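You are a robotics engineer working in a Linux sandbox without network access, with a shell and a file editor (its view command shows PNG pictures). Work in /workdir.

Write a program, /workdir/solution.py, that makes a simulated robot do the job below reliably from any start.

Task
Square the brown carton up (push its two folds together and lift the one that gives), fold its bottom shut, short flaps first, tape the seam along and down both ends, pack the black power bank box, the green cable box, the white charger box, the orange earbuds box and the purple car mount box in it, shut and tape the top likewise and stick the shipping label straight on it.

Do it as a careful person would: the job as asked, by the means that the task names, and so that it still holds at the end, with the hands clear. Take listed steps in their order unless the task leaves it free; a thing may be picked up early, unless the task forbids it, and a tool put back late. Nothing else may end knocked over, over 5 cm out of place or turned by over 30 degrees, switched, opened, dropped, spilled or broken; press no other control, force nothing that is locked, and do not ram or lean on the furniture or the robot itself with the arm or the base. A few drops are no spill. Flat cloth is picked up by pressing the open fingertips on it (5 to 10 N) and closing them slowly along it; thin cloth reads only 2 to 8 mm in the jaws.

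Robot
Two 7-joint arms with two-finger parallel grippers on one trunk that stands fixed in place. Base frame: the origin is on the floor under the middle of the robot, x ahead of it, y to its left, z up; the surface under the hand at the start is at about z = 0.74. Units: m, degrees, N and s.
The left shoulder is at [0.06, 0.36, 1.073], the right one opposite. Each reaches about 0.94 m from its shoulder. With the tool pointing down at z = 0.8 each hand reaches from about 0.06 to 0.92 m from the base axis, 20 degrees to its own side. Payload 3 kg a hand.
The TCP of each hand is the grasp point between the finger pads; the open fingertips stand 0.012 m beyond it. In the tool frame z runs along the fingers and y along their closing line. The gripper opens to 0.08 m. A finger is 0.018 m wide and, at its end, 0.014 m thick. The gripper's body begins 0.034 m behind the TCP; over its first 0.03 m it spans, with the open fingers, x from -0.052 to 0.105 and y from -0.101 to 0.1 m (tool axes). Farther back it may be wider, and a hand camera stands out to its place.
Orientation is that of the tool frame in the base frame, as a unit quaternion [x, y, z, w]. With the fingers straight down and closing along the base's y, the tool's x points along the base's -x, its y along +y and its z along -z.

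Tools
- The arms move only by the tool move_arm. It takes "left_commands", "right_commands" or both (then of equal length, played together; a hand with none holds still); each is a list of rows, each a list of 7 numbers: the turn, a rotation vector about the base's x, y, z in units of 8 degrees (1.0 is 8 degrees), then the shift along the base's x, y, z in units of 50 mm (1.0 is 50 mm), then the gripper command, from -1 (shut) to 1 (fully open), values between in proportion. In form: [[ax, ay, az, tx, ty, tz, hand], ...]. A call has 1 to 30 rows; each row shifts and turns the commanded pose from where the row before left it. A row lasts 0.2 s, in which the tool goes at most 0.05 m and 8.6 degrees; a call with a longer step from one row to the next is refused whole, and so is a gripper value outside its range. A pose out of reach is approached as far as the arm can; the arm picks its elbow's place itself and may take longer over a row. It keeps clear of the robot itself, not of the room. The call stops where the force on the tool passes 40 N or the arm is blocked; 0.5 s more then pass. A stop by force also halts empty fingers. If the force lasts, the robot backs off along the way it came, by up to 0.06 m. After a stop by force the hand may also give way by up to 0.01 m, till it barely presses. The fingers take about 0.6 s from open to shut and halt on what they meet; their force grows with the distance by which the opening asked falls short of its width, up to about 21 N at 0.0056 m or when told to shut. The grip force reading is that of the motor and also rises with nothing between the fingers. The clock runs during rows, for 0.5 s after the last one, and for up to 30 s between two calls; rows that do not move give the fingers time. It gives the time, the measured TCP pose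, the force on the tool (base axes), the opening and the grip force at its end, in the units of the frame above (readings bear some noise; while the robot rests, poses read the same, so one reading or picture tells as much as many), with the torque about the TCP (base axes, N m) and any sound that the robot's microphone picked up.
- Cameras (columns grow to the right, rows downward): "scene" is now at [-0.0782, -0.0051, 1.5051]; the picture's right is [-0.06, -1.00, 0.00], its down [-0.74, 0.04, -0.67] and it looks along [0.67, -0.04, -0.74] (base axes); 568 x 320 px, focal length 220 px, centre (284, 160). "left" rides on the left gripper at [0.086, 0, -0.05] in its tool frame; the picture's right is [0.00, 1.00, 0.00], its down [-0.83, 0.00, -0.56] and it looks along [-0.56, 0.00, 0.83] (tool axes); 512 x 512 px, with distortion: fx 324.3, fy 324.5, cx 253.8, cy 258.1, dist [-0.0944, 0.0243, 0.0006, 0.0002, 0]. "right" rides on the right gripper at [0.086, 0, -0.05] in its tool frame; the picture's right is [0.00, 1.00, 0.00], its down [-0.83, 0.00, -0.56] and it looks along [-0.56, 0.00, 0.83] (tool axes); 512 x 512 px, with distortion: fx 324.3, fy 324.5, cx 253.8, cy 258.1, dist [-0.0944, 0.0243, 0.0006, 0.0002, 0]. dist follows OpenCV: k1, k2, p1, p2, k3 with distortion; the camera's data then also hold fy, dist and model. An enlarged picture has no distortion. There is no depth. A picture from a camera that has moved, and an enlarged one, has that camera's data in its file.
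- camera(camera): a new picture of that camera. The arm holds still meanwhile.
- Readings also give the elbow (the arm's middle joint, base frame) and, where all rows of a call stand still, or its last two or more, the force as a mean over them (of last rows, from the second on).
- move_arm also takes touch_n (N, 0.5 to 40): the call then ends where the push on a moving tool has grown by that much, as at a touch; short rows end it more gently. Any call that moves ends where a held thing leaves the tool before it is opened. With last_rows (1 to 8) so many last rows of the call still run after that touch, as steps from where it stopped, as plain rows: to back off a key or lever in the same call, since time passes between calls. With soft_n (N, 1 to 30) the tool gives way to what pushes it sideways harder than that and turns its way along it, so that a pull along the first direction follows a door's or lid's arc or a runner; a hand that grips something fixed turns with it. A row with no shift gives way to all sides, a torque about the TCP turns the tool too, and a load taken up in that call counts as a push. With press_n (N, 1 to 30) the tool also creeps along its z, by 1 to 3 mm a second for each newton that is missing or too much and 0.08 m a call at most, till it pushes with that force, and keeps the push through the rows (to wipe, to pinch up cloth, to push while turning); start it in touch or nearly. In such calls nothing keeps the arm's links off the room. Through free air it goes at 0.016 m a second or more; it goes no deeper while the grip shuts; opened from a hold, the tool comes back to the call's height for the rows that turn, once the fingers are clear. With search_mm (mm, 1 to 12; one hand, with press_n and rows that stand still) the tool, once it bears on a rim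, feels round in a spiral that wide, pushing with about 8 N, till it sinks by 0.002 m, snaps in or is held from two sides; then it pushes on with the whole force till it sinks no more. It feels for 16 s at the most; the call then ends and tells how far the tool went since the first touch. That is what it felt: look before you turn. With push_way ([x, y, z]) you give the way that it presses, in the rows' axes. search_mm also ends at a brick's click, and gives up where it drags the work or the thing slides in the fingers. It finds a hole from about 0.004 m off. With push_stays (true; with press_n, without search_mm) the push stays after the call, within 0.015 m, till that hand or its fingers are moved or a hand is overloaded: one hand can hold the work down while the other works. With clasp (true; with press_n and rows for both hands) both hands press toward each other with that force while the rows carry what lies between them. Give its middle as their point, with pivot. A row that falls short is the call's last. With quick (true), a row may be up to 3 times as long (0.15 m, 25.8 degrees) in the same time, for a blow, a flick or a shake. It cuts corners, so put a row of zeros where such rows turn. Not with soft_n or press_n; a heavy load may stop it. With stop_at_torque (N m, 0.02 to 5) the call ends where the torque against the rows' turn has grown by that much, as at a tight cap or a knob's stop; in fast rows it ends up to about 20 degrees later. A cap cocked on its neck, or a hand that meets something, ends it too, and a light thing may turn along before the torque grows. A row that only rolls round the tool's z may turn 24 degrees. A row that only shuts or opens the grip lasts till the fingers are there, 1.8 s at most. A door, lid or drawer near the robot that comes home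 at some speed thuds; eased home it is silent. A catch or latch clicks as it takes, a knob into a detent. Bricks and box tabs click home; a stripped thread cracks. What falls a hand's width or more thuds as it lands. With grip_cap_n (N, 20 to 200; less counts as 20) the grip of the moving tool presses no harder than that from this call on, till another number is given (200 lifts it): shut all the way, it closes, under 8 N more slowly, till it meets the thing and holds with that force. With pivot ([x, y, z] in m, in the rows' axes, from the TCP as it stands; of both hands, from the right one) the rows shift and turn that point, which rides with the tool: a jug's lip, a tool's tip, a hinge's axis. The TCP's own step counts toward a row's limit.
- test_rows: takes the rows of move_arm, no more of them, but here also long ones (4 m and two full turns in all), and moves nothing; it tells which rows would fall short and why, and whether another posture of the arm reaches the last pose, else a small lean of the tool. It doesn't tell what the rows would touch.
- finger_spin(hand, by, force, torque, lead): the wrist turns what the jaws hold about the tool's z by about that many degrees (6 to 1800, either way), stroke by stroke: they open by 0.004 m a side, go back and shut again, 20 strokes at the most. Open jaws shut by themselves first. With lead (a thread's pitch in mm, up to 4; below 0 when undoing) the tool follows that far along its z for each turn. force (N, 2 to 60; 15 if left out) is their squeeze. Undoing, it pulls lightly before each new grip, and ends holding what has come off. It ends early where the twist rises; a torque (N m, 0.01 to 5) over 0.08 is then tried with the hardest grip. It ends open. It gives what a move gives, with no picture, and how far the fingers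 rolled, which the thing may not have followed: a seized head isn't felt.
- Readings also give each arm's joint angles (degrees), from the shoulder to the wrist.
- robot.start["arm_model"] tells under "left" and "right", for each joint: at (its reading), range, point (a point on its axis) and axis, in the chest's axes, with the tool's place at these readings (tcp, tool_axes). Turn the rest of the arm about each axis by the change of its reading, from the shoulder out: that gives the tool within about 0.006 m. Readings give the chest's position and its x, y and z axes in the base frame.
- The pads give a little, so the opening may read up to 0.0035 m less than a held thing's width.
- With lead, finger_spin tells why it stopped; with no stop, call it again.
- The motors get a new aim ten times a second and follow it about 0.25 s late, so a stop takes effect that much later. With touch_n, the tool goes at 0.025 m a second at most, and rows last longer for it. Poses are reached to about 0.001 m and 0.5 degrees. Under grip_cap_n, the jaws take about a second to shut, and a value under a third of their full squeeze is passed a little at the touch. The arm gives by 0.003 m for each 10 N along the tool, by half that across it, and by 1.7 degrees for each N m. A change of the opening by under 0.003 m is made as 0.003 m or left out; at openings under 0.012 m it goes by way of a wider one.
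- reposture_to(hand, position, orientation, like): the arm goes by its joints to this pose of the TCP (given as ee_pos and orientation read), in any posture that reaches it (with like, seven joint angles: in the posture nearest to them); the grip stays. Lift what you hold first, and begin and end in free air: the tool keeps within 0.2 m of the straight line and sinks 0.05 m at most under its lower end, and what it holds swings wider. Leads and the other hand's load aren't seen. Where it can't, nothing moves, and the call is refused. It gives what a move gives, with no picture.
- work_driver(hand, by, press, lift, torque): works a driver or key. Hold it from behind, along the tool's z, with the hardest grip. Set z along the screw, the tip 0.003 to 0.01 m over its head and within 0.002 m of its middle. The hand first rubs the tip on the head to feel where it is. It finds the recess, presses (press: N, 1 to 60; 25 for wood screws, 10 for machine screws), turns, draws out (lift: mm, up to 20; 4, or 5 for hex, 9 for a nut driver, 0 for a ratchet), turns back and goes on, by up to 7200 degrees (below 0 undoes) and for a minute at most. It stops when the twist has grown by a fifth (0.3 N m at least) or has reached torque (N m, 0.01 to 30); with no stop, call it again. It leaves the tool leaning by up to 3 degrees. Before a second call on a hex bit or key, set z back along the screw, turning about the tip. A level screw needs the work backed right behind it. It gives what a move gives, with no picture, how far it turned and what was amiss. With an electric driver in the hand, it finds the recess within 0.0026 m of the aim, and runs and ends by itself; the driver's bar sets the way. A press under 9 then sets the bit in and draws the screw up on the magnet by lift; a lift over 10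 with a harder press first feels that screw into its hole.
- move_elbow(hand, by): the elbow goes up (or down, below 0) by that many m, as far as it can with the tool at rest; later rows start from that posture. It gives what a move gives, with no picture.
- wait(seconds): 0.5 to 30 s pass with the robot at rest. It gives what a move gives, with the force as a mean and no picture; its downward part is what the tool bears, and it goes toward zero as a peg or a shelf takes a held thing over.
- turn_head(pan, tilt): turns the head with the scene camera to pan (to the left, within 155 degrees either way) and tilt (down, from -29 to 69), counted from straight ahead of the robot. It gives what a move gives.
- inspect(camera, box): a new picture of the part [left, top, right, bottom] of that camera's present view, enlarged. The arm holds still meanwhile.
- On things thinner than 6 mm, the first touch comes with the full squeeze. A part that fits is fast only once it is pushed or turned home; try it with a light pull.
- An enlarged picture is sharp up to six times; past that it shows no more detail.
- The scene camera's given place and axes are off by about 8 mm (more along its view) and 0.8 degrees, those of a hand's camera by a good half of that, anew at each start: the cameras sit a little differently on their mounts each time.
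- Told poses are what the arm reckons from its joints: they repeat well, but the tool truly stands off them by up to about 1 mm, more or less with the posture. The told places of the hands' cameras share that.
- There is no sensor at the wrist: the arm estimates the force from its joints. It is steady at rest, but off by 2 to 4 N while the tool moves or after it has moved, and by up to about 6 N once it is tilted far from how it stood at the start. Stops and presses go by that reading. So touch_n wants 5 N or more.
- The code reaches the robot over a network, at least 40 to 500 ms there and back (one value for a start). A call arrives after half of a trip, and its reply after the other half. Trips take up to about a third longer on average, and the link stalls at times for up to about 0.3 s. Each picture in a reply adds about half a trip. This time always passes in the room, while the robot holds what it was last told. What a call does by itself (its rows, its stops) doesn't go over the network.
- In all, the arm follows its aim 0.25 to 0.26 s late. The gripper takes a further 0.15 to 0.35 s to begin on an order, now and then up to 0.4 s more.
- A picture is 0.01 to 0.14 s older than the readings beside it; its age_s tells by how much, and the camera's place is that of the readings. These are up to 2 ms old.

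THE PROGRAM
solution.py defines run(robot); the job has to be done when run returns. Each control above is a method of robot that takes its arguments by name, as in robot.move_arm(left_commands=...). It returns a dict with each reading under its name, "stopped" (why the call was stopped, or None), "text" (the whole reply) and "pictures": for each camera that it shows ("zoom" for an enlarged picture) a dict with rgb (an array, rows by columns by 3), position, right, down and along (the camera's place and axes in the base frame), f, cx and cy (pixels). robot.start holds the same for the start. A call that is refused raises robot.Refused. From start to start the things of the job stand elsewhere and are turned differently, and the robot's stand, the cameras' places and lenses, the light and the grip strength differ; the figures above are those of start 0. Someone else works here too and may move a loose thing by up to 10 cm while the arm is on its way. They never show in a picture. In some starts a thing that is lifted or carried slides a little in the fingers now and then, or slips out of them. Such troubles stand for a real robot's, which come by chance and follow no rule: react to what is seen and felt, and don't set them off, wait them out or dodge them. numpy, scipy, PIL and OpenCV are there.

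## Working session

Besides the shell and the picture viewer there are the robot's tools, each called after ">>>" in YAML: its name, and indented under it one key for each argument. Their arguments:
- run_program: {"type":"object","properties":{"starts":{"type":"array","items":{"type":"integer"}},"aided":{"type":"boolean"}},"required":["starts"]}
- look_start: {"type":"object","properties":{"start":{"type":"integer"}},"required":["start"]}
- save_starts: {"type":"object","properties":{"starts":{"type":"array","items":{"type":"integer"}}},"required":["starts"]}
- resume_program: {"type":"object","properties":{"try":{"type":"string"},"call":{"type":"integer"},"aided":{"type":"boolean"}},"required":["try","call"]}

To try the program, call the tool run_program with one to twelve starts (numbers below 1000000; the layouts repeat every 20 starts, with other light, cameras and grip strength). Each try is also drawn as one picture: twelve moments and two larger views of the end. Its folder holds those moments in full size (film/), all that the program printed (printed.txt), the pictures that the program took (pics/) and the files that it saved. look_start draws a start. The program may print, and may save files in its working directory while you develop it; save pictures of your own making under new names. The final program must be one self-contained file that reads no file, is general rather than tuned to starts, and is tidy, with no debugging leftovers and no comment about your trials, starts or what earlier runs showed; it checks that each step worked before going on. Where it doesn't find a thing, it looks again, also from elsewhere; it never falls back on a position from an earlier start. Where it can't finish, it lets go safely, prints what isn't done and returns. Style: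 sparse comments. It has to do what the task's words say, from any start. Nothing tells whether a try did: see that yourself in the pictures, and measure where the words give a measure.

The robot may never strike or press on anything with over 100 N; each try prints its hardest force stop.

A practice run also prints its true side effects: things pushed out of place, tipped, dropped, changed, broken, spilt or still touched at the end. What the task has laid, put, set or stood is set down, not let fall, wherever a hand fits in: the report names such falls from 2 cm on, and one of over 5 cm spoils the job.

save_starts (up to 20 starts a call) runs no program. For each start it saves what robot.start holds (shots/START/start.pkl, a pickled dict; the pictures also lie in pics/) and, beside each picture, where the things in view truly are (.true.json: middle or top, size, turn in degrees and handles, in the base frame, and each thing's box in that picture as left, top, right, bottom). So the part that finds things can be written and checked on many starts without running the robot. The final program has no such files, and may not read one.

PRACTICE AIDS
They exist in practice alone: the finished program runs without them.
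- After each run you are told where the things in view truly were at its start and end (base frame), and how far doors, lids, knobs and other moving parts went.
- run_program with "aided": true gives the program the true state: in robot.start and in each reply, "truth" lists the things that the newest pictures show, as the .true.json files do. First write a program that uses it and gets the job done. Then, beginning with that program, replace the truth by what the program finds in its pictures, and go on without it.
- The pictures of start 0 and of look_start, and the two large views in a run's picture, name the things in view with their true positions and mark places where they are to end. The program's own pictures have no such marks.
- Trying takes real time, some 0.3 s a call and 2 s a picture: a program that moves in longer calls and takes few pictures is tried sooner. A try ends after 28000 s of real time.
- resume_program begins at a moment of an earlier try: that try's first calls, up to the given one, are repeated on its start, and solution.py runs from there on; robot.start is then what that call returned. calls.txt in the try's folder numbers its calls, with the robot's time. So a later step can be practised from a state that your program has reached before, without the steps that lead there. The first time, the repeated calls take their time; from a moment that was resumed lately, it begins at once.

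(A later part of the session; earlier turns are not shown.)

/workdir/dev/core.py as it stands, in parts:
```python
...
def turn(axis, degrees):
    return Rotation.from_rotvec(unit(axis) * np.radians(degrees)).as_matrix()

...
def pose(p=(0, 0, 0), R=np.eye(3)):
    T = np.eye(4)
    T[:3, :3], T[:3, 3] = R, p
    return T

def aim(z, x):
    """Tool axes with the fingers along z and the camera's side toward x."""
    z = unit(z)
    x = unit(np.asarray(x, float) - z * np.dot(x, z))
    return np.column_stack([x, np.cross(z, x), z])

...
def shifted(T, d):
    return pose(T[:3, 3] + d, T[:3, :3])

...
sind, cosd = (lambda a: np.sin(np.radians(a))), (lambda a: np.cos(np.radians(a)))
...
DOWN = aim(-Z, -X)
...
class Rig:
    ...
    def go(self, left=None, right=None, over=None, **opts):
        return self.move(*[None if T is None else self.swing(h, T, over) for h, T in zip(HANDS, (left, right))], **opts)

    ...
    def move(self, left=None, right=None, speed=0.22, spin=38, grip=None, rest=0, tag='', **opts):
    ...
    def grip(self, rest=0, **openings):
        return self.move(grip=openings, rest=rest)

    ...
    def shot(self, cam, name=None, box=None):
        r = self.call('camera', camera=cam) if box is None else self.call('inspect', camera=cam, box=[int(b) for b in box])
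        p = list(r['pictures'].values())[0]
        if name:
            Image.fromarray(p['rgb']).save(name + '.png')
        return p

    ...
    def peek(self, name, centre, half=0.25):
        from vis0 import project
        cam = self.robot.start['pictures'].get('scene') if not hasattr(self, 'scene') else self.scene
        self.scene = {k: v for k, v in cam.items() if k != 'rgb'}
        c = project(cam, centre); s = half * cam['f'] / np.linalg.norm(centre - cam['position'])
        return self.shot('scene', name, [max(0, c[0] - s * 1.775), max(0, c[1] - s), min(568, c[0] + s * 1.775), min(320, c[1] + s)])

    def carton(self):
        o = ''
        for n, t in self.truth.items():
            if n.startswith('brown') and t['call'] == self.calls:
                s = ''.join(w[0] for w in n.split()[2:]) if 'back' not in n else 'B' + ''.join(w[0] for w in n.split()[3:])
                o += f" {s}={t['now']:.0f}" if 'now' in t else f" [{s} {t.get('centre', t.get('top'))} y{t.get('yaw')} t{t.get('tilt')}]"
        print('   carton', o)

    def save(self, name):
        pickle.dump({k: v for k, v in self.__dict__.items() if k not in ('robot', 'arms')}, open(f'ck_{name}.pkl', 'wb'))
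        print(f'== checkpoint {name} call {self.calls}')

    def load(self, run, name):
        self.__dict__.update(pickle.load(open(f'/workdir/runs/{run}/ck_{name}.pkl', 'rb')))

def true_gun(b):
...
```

View /workdir/runs/048_start0/a.png

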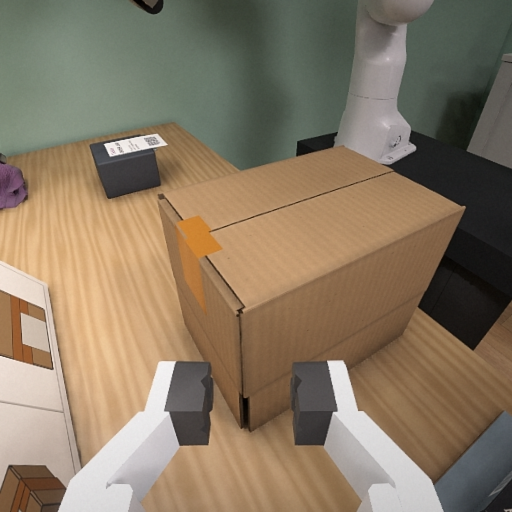

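```bash
cd /workdir
cat > dev/job.py <<'E'
from core import *

GUN_GRASP = pose([-0.04, -0.0164, 0.006], DOWN)
GUN_HELD = pose([-0.04, -0.0167, 0.007], turn(Y, -21.5) @ DOWN)
ROLLER = np.array([0.1415, -0.0505, 0])

class Job(Rig):
    def sounds(self):
        return self.now.get('heard') or ''

    def locate(self, z):
        self.peek(None, self.K[:3, 3], 0.2)
        t = self.truth['brown carton inside']
        self.K = pose([*t['top'][:2], z], turn(Z, (t['yaw'] + 90) % 180 - 90))
        self.carton()

    def gun(self, x, z, lean, yaw=0):
        R = turn(Z, yaw) @ np.column_stack([-Z, X, -Y]) @ turn(Z, -lean)
        return self.K @ pose([x, 0, z], R) @ pose(-ROLLER) @ GUN_HELD

    def roll(self, *way, speed=0.03, spin=20):
        self.move(right=[self.gun(*w) for w in way], speed=speed, spin=spin, rest=3, tag=str(np.round(way[-1], 4).tolist()))
        return self.sounds()

    def push(self, h):
        return self.K[:3, :3].T @ np.array(self.now.get(h + '_mean force', self.now[h + '_contact_force']))

    def hold_flaps(self, x=-0.04):
        def hold(z): return self.K @ pose([x, 0, z + 0.012], DOWN)
        self.go(left=hold(0.07), over=1.05, grip=dict(left=0.056))
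        self.move(hold(0.05), speed=0.1)
        for a, opening in ((55, 0.044), (65, 0.034), (78, 0.024)):
            self.move(hold(0.068 * cosd(a) + 0.002), grip=dict(left=opening), speed=0.05)
        self.move(hold(-0.002), speed=0.04, rest=3)

    def take_gun(self, G):
        self.go(right=shifted(G @ GUN_GRASP, 0.1 * Z), over=1.05, grip=dict(right=0.05))
        self.move(right=G @ GUN_GRASP, speed=0.1)
        self.grip(right=0, rest=5)
        self.move(right=shifted(G @ GUN_GRASP, 0.1 * Z), speed=0.1, rest=3)
        self.move(right=shifted(G @ GUN_GRASP, 0.3 * Z))

    def return_gun(self, G):
        self.go(right=shifted(G @ GUN_HELD, 0.1 * Z), over=1.1)
        self.move(right=shifted(G @ GUN_HELD, 0.012 * Z), speed=0.1)
        self.move(right=G @ GUN_HELD, speed=0.03, rest=3)
        self.grip(right=0.05, rest=3)
        self.move(right=shifted(G @ GUN_HELD, 0.12 * Z), speed=0.1)

    def far_leg(self):
        for lean in (32, 36, 38):
            self.roll((0.145, -0.05, lean, -3), speed=0.1)
            heard = self.roll((0.117, -0.05, lean, -3))
            for k in range(1, 6):
                x, z = 0.117 - 0.0012 * k, -0.05 + 0.0025 * k
                heard += self.roll((x, z, lean, 3 if k % 2 else -3), spin=6)
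                if 'rip' in heard:
                    break
            if 'rip' in heard:
                break
            self.roll((0.145, z, lean))
        self.roll((0.111, z + 0.012, lean), (0.111, -0.005, 22), (0.11, 0.022, 15))
        self.roll((0.098, 0.022, 15))
        free = self.push('right')[2]
        z = 0.016
        while z > 0.002:
            self.roll((0.098, z, 15))
            short = 5.5 - (self.push('right')[2] - free)
            if short < 1:
                break
            z -= min(0.002, short / 2500)
        self.roll((0.06, z, 12))
        return z

    def drag(self, by, z):
        d = self.K[:3, :3] @ (by * X)
        self.roll((0.06, z + 0.008, 12))
        self.move(shifted(self.cmd['left'], d), shifted(self.cmd['right'], d), speed=0.05, rest=2)
        self.K = shifted(self.K, d)

    def side_press(self):
        def press(z): return self.K @ pose([0, 0.062, z + 0.004], aim([0, -sind(25), -cosd(25)], Y)) @ pose(-0.012 * Z)
        self.move(shifted(self.cmd['left'], 0.04 * Z), speed=0.08)
        self.move(shifted(self.cmd['left'], self.K[:3, :3] @ [-0.03, 0.2, 0.04]))
        self.locate(self.K[2, 3])
        self.go(left=shifted(press(0.05), self.K[:3, :3] @ (0.1 * Y)), grip=dict(left=0.07))
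        self.move(press(0.03))
        self.move(press(-0.005), speed=0.05, rest=3)

    def near_leg(self, z):
        dz = z - 0.009
        self.roll((0.06, z, 12))
        self.roll(*[(0.06 - 0.15 * t, z - 0.001 * t, 12 - 57 * t) for t in np.arange(1, 9) / 8], speed=0.04)
        self.roll((-0.11, 0.006, -60), (-0.122, 0.004, -70), (-0.126 - dz, 0, -76), (-0.125 - dz, -0.008, -78))
        x = -0.123 - dz
        self.roll((x, -0.012, -78, 2.5), (x, -0.014, -78, -2.5), (x, -0.016, -78), spin=6)
        self.roll((x + 0.003, -0.03, -72), (x + 0.006, -0.045, -62), (x + 0.008, -0.056, -55))
        for lean in (-46, -40, -34, -28):
            if 'snap' in self.roll((x + 0.008, -0.056, lean)):
                break
        self.roll((-0.15, -0.056, -45), (-0.15, 0.06, -35), speed=0.1)
E
cat > solution.py <<'E'
import sys; sys.path.insert(0,'/workdir/dev')
from job import *
def run(robot):
    b=Job(robot); b.load('033_start0','longs'); b.strict=False
    b.K=pose([0.543,-0.009,0.917]); G=pose([0.6,-0.319,0.769],turn(Z,11))
    b.hold_flaps(); b.take_gun(G)
    b.move(None,b.gun(0.16,0.05,15)); b.save('gun')
    z=b.far_leg(); b.shot('right'); true_gun(b)
    b.drag(0.08,z); b.side_press(); b.save('side')
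    b.near_leg(z); b.shot('right'); true_gun(b); b.save('cut')
    b.move(shifted(b.cmd['left'],[0,0.05,0.1])); b.return_gun(G); b.save('taped')
    b.peek('h',b.K[:3,3]-[0,0,0.03],0.11); b.carton()
E
```

```text
(no output)
```

>>> resume_program:
  try: "033_start0"
  call: 58
  aided: true

```text
start 0: the program ran to its end; ended at 232 s after 53 calls; force stops 3, the hardest at 40 N; side effects: none; picture: runs/049_start0/film.png
truly, at the start (base frame, m): brown carton middle [0.542, 0.046, 0.742], turned -91.0 degrees; black power bank box middle [0.491, 0.25, 0.762], turned -92.0 degrees; brown carton inside top [0.497, 0.046, 0.818], turned -91.0 degrees; green cable box middle [0.576, 0.361, 0.76], turned -92.0 degrees; white charger box middle [0.609, 0.251, 0.765], turned -90.0 degrees; orange earbuds box middle [0.691, 0.361, 0.763], turned -90.0 degrees; purple car mount box middle [0.706, 0.251, 0.765], turned -88.0 degrees; shipping label middle [0.578, -0.502, 0.815], turned -92.0 degrees; picking mat middle [0.591, 0.306, 0.744], turned -90.0 degrees; brown carton back wall middle [0.538, -0.104, 0.751], turned to 178.0 degrees (shut 90.0, open 0.0); brown carton back bottom flap middle [0.45, -0.103, 0.751], turned to 0.0 degrees (shut 90.0, open 0.0); brown carton back top flap middle [0.627, -0.106, 0.751], turned to 0.0 degrees (shut 90.0, open 0.0); brown carton left bottom flap middle [0.457, 0.082, 0.748], turned to 0.0 degrees (shut 90.0, open 0.0); brown carton front bottom flap middle [0.453, 0.047, 0.742], turned to 0.0 degrees (shut 90.0, open 0.0); brown carton left wall middle [0.542, 0.081, 0.748], turned to 2.0 degrees (shut 90.0, open 0.0); brown carton front top flap middle [0.63, 0.044, 0.742], turned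 to 0.0 degrees (shut 90.0, open 0.0)
truly, at the end (base frame, m): brown carton middle [0.575, 0.083, 0.866], turned -162.0 degrees; black power bank box middle [0.491, 0.25, 0.762], turned -92.0 degrees; brown carton inside top [0.599, 0.01, 0.911], turned -162.0 degrees; green cable box middle [0.576, 0.361, 0.76], turned -92.0 degrees; white charger box middle [0.609, 0.251, 0.765], turned -90.0 degrees; orange earbuds box middle [0.691, 0.361, 0.763], turned -90.0 degrees; purple car mount box middle [0.706, 0.251, 0.765], turned -88.0 degrees; shipping label middle [0.577, -0.504, 0.815], turned -91.0 degrees; brown carton front bottom flap middle [0.584, 0.054, 0.94], turned to 53.2 degrees (shut 90.0, open 0.0); red tape gun middle [0.602, -0.315, 0.769], turned 11.0 degrees; brown carton left bottom flap middle [0.671, 0.033, 0.911], turned to 93.0 degrees (shut 90.0, open 0.0); brown carton back bottom flap middle [0.617, -0.035, 0.943], turned to 47.1 degrees (shut 90.0, open 0.0); brown carton right bottom flap middle [0.53, -0.011, 0.914], turned to 89.4 degrees (shut 90.0, open 0.0); label feeder middle [0.603, -0.505, 0.777], turned -91.0 degrees; brown carton left wall middle [0.707, 0.046, 0.866], turned to 91.1 degrees (shut 90.0, open 0.0); brown carton right wall middle [0.494, -0.024, 0.866], turned to 91.1 degrees (shut 90.0, open 0.0)
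truly, parts that move: brown carton back wall turns from 90 (shut) to 0 (open) degrees: 178 at the start, 87.5 to 178 on the way, 88.9 at the end; brown carton back bottom flap turns from 90 (shut) to 0 (open) degrees: 0 at the start, 0 to 82.5 on the way, 47.1 at the end; brown carton back top flap turns from 90 (shut) to 0 (open) degrees: 0 at the start, 0 to 0 on the way, -0 at the end; brown carton left bottom flap turns from 90 (shut) to 0 (open) degrees: 0 at the start, 0 to 101.4 on the way, 93 at the end; brown carton front bottom flap turns from 90 (shut) to 0 (open) degrees: 0 at the start, 0 to 90.4 on the way, 53.2 at the end; brown carton left wall turns from 90 (shut) to 0 (open) degrees: 2 at the start, 2 to 92.4 on the way, 91.1 at the end; brown carton front top flap turns from 90 (shut) to 0 (open) degrees: 0 at the start, 0 to 0.4 on the way, 0.4 at the end; brown carton right bottom flap turns from 90 (shut) to 0 (open) degrees: 89.4 at the start, 89.1 to 93 on the way, 89.4 at the end
1] 1d F[1.8, 1.5, -3.8] g26.2/21 
#87 t163  | l [0.588, -0.006, 0.979] e[0, 0, 0] 1d F[2.7, -0.2, 3.5] g24.5/0 
#88 t165  | l [0.558, 0.193, 1.019] e[0, 0, 0] 0d F[2.4, -1.4, 1.5] g24.5/0 
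   carton  [ [0.578, 0.061, 0.866] y-179.0 t90] [i [0.579, -0.016, 0.911] y-179.0 tNone] Bbf=47 lbf=93 fbf=47 lw=90 rw=90 rbf=89
#90 t170  | l [0.576, 0.151, 0.982] e[0, 0, 0] 0d F[1.9, 0.2, 1.9] g69.5/0 
#91 t171  | l [0.578, 0.051, 0.962] e[0, 0, 0] 0d F[0.6, -0.1, 2.7] g69.5/0 
#92 t173  | l [0.578, 0.05, 0.938] e[0, -1, 11] 0d F[-3.6, -1.5, 29.3] g70.0/1 
== checkpoint side call 92
#93 t176 [0.06, 0.0136, 12.0] | r [0.711, -0.021, 1.111] e[1, 0, 10] 2d F[6.6, 1.3, 16.1] g27.5/21 
#95 t188 [-0.09, 0.0126, -45.0] | r [0.384, -0.025, 1.08] e[-1, 1, -1] 0d F[0.5, 1.9, -3.2] g22.0/21 
#96 t195 [-0.1296, -0.008, -78.0] | r [0.277, -0.028, 0.979] e[-2, 0, -1] 1d F[-0.3, 0.5, -3.2] g22.0/21 
#97 t198 [-0.1276, -0.016, -78.0] | r [0.279, -0.028, 0.971] e[-2, 1, -1] 0d F[-0.8, 0.9, -3.5] g22.0/21 
#98 t201 [-0.1196, -0.056, -55.0] | r [0.328, -0.027, 0.991] e[-2, 0, -1] 0d F[-2.0, 1.1, -3.3] g22.5/21 
#99 t204 [-0.1196, -0.056, -46.0] | r [0.351, -0.026, 1.01] e[-2, 1, -1] 0d F[-1.7, 1.3, -3.5] g22.5/21 
#100 t206 [-0.1196, -0.056, -40.0] | r [0.366, -0.026, 1.02] e[-3, 1, -1] 0d F[-6.9, 0.8, -3.2] g22.5/21 
#101 t208 [-0.1196, -0.056, -34.0] | r [0.382, -0.025, 1.029] e[-4, 1, -1] 1d F[-8.1, 0.4, -2.6] g22.5/20 
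#102 t210 [-0.1196, -0.056, -28.0] | r [0.4, -0.025, 1.037] e[-5, 1, 0] 1d F[-10.2, 0.5, -0.8] g22.5/21 
#103 t214 [-0.15, 0.06, -35.0] | r [0.351, -0.026, 1.144] e[-2, 1, -1] 1d F[0.4, 0.7, -3.8] g22.2/21 
   grasp in gun [-0.0441 -0.0169  0.0076] droop 16.3 twist -0.7 roller [ 0.429 -0.035  0.972] 86 True
== checkpoint cut call 104
#105 t215  | l [0.579, 0.101, 1.026] e[1, 0, -1] 0d F[1.7, -1.2, 0.3] g69.5/0 
#106 t225  | r [0.562, -0.343, 0.875] e[-2, 0, -1] 0d F[-0.2, 0.8, -4.0] g22.0/21 
#107 t227  | r [0.563, -0.342, 0.787] e[-1, 1, -1] 0d F[-0.2, 0.6, -4.8] g22.0/21 
#108 t228  | r [0.562, -0.341, 0.778] e[-2, 2, 2] 1d F[0.6, -0.6, -4.8] g22.0/21 {'stopped': 'stopped in row 4 (right hand): the force on the tool passed its limit at 40 N (the reading'}
#109 t230  | r [0.562, -0.34, 0.778] e[0, 1, 0] 0d F[0.5, -0.2, -1.1] g50.0/0 
#110 t232  | r [0.564, -0.342, 0.896] e[0, 1, 0] 1d F[-0.1, -0.3, -0.7] g50.0/0 
== checkpoint taped call 110
   carton  [ [0.575, 0.083, 0.866] y-162.0 t90] [i [0.599, 0.01, 0.911] y-162.0 tNone] Bbf=47 lbf=93 fbf=53 lw=91 rw=91 rbf=89
```

```bash
cd /workdir; head -32 runs/049_start0/printed.txt | cut -c1-230
```

```text
#59 t103  | l [0.503, -0.007, 1.001] e[0, 2, 2] 0d F[0.8, -0.9, 0.3] g56.0/0 
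#60 t104  | l [0.503, -0.007, 0.98] e[0, 2, 1] 0d F[0.3, -1.9, 1.2] g56.0/0 
#61 t106  | l [0.503, -0.006, 0.971] e[0, 3, 1] 0d F[2.0, -1.6, 3.2] g44.2/1 
#62 t107  | l [0.504, -0.007, 0.965] e[1, 2, 5] 1d F[2.3, 2.0, 8.2] g34.5/0 
#63 t108  | l [0.505, -0.007, 0.954] e[2, 2, 9] 3d F[0.8, 2.4, 23.6] g24.3/0 
#64 t110  | l [0.508, -0.006, 0.939] e[5, 3, 12] 4d F[3.2, -2.3, 6.5] g24.8/0 {'stopped': 'stopped in row 5 (left hand): the force on the tool passed its limit at 40 N (the readings'}
#65 t115  | r [0.565, -0.347, 0.871] e[1, -4, -4] 1d F[-0.4, 0.1, 0.0] g50.0/0 
#66 t116  | r [0.566, -0.347, 0.776] e[2, -4, 1] 1d F[-0.5, 0.2, -1.0] g50.0/0 {'stopped': 'stopped in row 5 (right hand): the force on the tool passed its limit at 40 N (the reading'}
#67 t119  | r [0.566, -0.347, 0.776] e[0, 0, 0] 0d F[-0.5, 1.3, -0.3] g22.0/21 
#68 t121  | r [0.563, -0.342, 0.876] e[-1, 0, 0] 0d F[0.2, 0.2, -4.1] g22.0/21 
#69 t123  | r [0.562, -0.342, 1.075] e[-1, 0, 0] 0d F[-0.3, 0.4, -4.4] g22.0/21 
#70 t127  | r [0.782, -0.016, 1.133] e[0, 0, -1] 1d F[-0.1, 0.1, -3.6] g22.0/20 
== checkpoint gun call 70
#71 t130 [0.145, -0.05, 32.0, -3.0] | r [0.812, -0.022, 1.002] e[-1, 1, -1] 0d F[0.7, -0.1, -4.2] g22.0/21 
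#72 t132 [0.117, -0.05, 32.0, -3.0] | r [0.786, -0.023, 1.003] e[1, -1, 0] 1d F[5.3, 1.0, -4.4] g22.5/21 
#73 t134 [0.1158, -0.0475, 32.0, 3.0] | r [0.785, -0.01, 1.005] e[1, -1, -1] 1d F[3.3, 0.9, -4.3] g22.7/21 
#74 t137 [0.1146, -0.045, 32.0, -3.0] | r [0.783, -0.023, 1.007] e[1, -1, -1] 1d F[2.4, 0.5, -3.4] g22.7/21 
#75 t139 [0.1134, -0.0425, 32.0, 3.0] | r [0.783, -0.01, 1.01] e[2, -1, 0] 1d F[4.5, -0.3, -3.0] g23.0/21 
#76 t141 [0.1122, -0.04, 32.0, -3.0] | r [0.78, -0.023, 1.012] e[0, -1, -1] 1d F[3.7, 1.4, -4.7] g23.0/21 
#77 t144 [0.111, -0.0375, 32.0, 3.0] | r [0.78, -0.01, 1.014] e[1, -1, -1] 1d F[4.5, 0.0, -4.8] g23.2/20 {'heard': 'rip'}
#78 t149 [0.11, 0.022, 15.0] | r [0.732, -0.016, 1.104] e[0, 0, -2] 0d F[1.6, -0.1, -4.1] g23.0/21 {'heard': 'rip'}
#79 t150 [0.098, 0.022, 15.0] | r [0.72, -0.016, 1.105] e[0, 0, -1] 1d F[4.5, 0.4, -3.3] g23.5/21 
#80 t152 [0.098, 0.016, 15.0] | r [0.721, -0.016, 1.1] e[0, 0, 0] 1d F[4.1, 0.5, -1.8] g23.5/21 
#81 t153 [0.098, 0.0143, 15.0] | r [0.721, -0.016, 1.099] e[0, 0, 2] 1d F[4.4, 0.4, 0.7] g23.5/21 
#82 t155 [0.098, 0.0136, 15.0] | r [0.721, -0.016, 1.1] e[1, 0, 2] 1d F[4.7, 0.3, 2.8] g23.5/21 
#83 t158 [0.06, 0.0136, 12.0] | r [0.675, -0.016, 1.107] e[1, 0, 5] 2d F[6.4, 1.1, 9.9] g28.3/21 
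   grasp in gun [-0.0385 -0.0158  0.0089] droop 17.7 twist 17.0 roller [ 0.662 -0.016  0.924] 87 True
#85 t159 [0.06, 0.0216, 12.0] | r [0.674, -0.016, 1.108] e[0, -1, -1] 1d F[4.5, 1.0, -5.2] g28.3/21 
#86 t162  | l [0.587, -0.007, 0.941] e[-1, -1, 3] 1d F[-1.3, -0.3, 8.0] g24.5/0 | r [0.753, -0.016, 1.108] e[-1, 0, -1] 1d F[1.8, 1.5, -3.8] g26.2/21 
#87 t163  | l [0.588, -0.006, 0.979] e[0, 0, 0] 1d F[2.7, -0.2, 3.5] g24.5/0 
#88 t165  | l [0.558, 0.193, 1.019] e[0, 0, 0] 0d F[2.4, -1.4, 1.5] g24.5/0 
   carton  [ [0.578, 0.061, 0.866] y-179.0 t90] [i [0.579, -0.016, 0.911] y-179.0 tNone] Bbf=47 lbf=93 fbf=47 lw=90 rw=90 rbf=89
```

View /workdir/runs/049_start0/film.png

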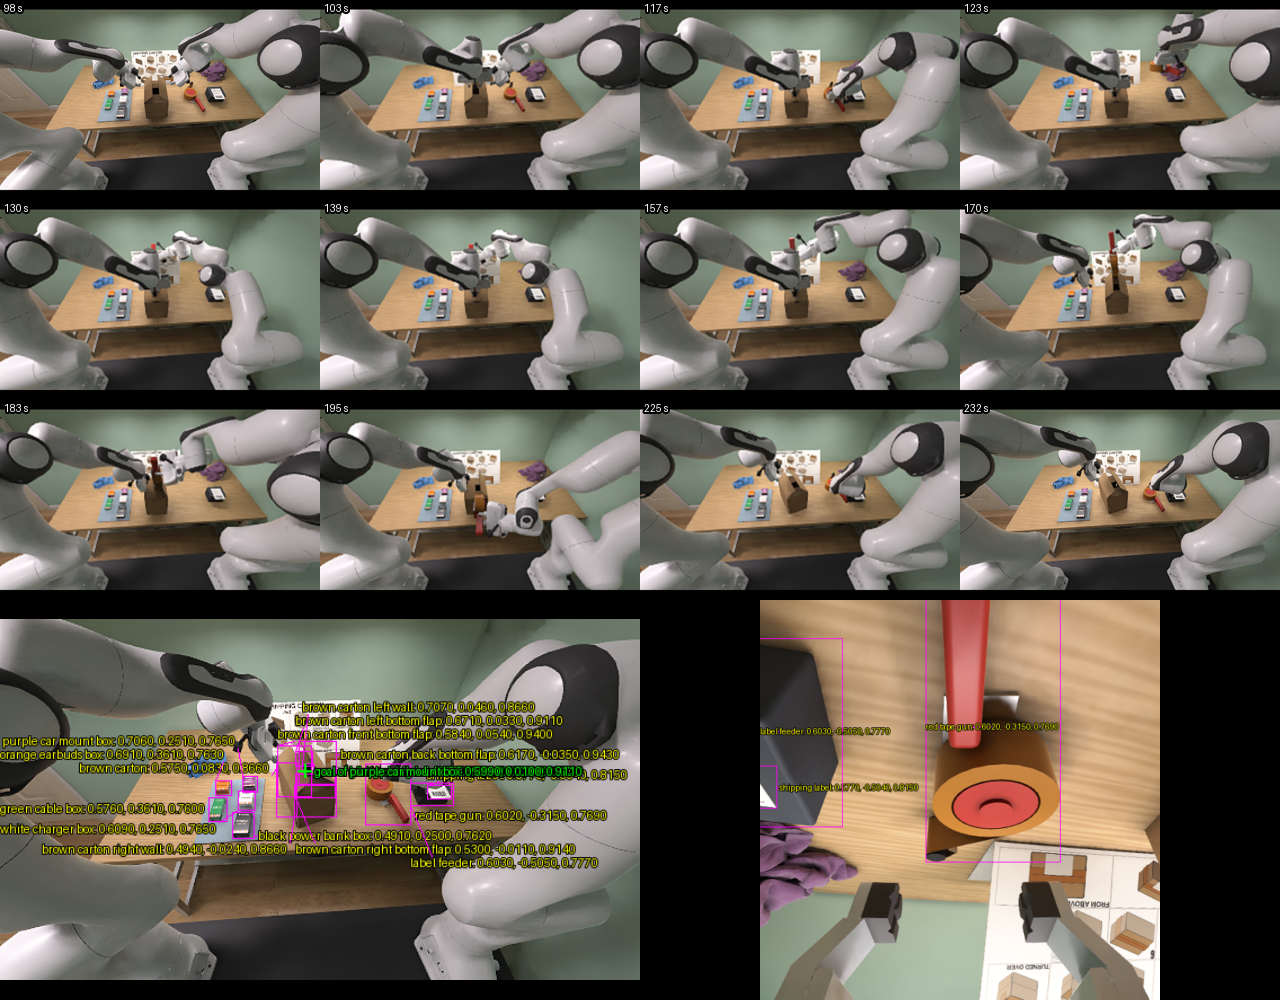

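```bash
cd /workdir; ls; ls dev tmp
```

```text
dev
pics
runs
shots
solution.py
start0
tmp
dev:
__pycache__
base0.py
core.py
job.py
mont.py
vis0.py

tmp:
a.py
kin.py
kin2.py
m.png
m2.png
sheet0.png
sheet1.png
t.py
tab.py
```

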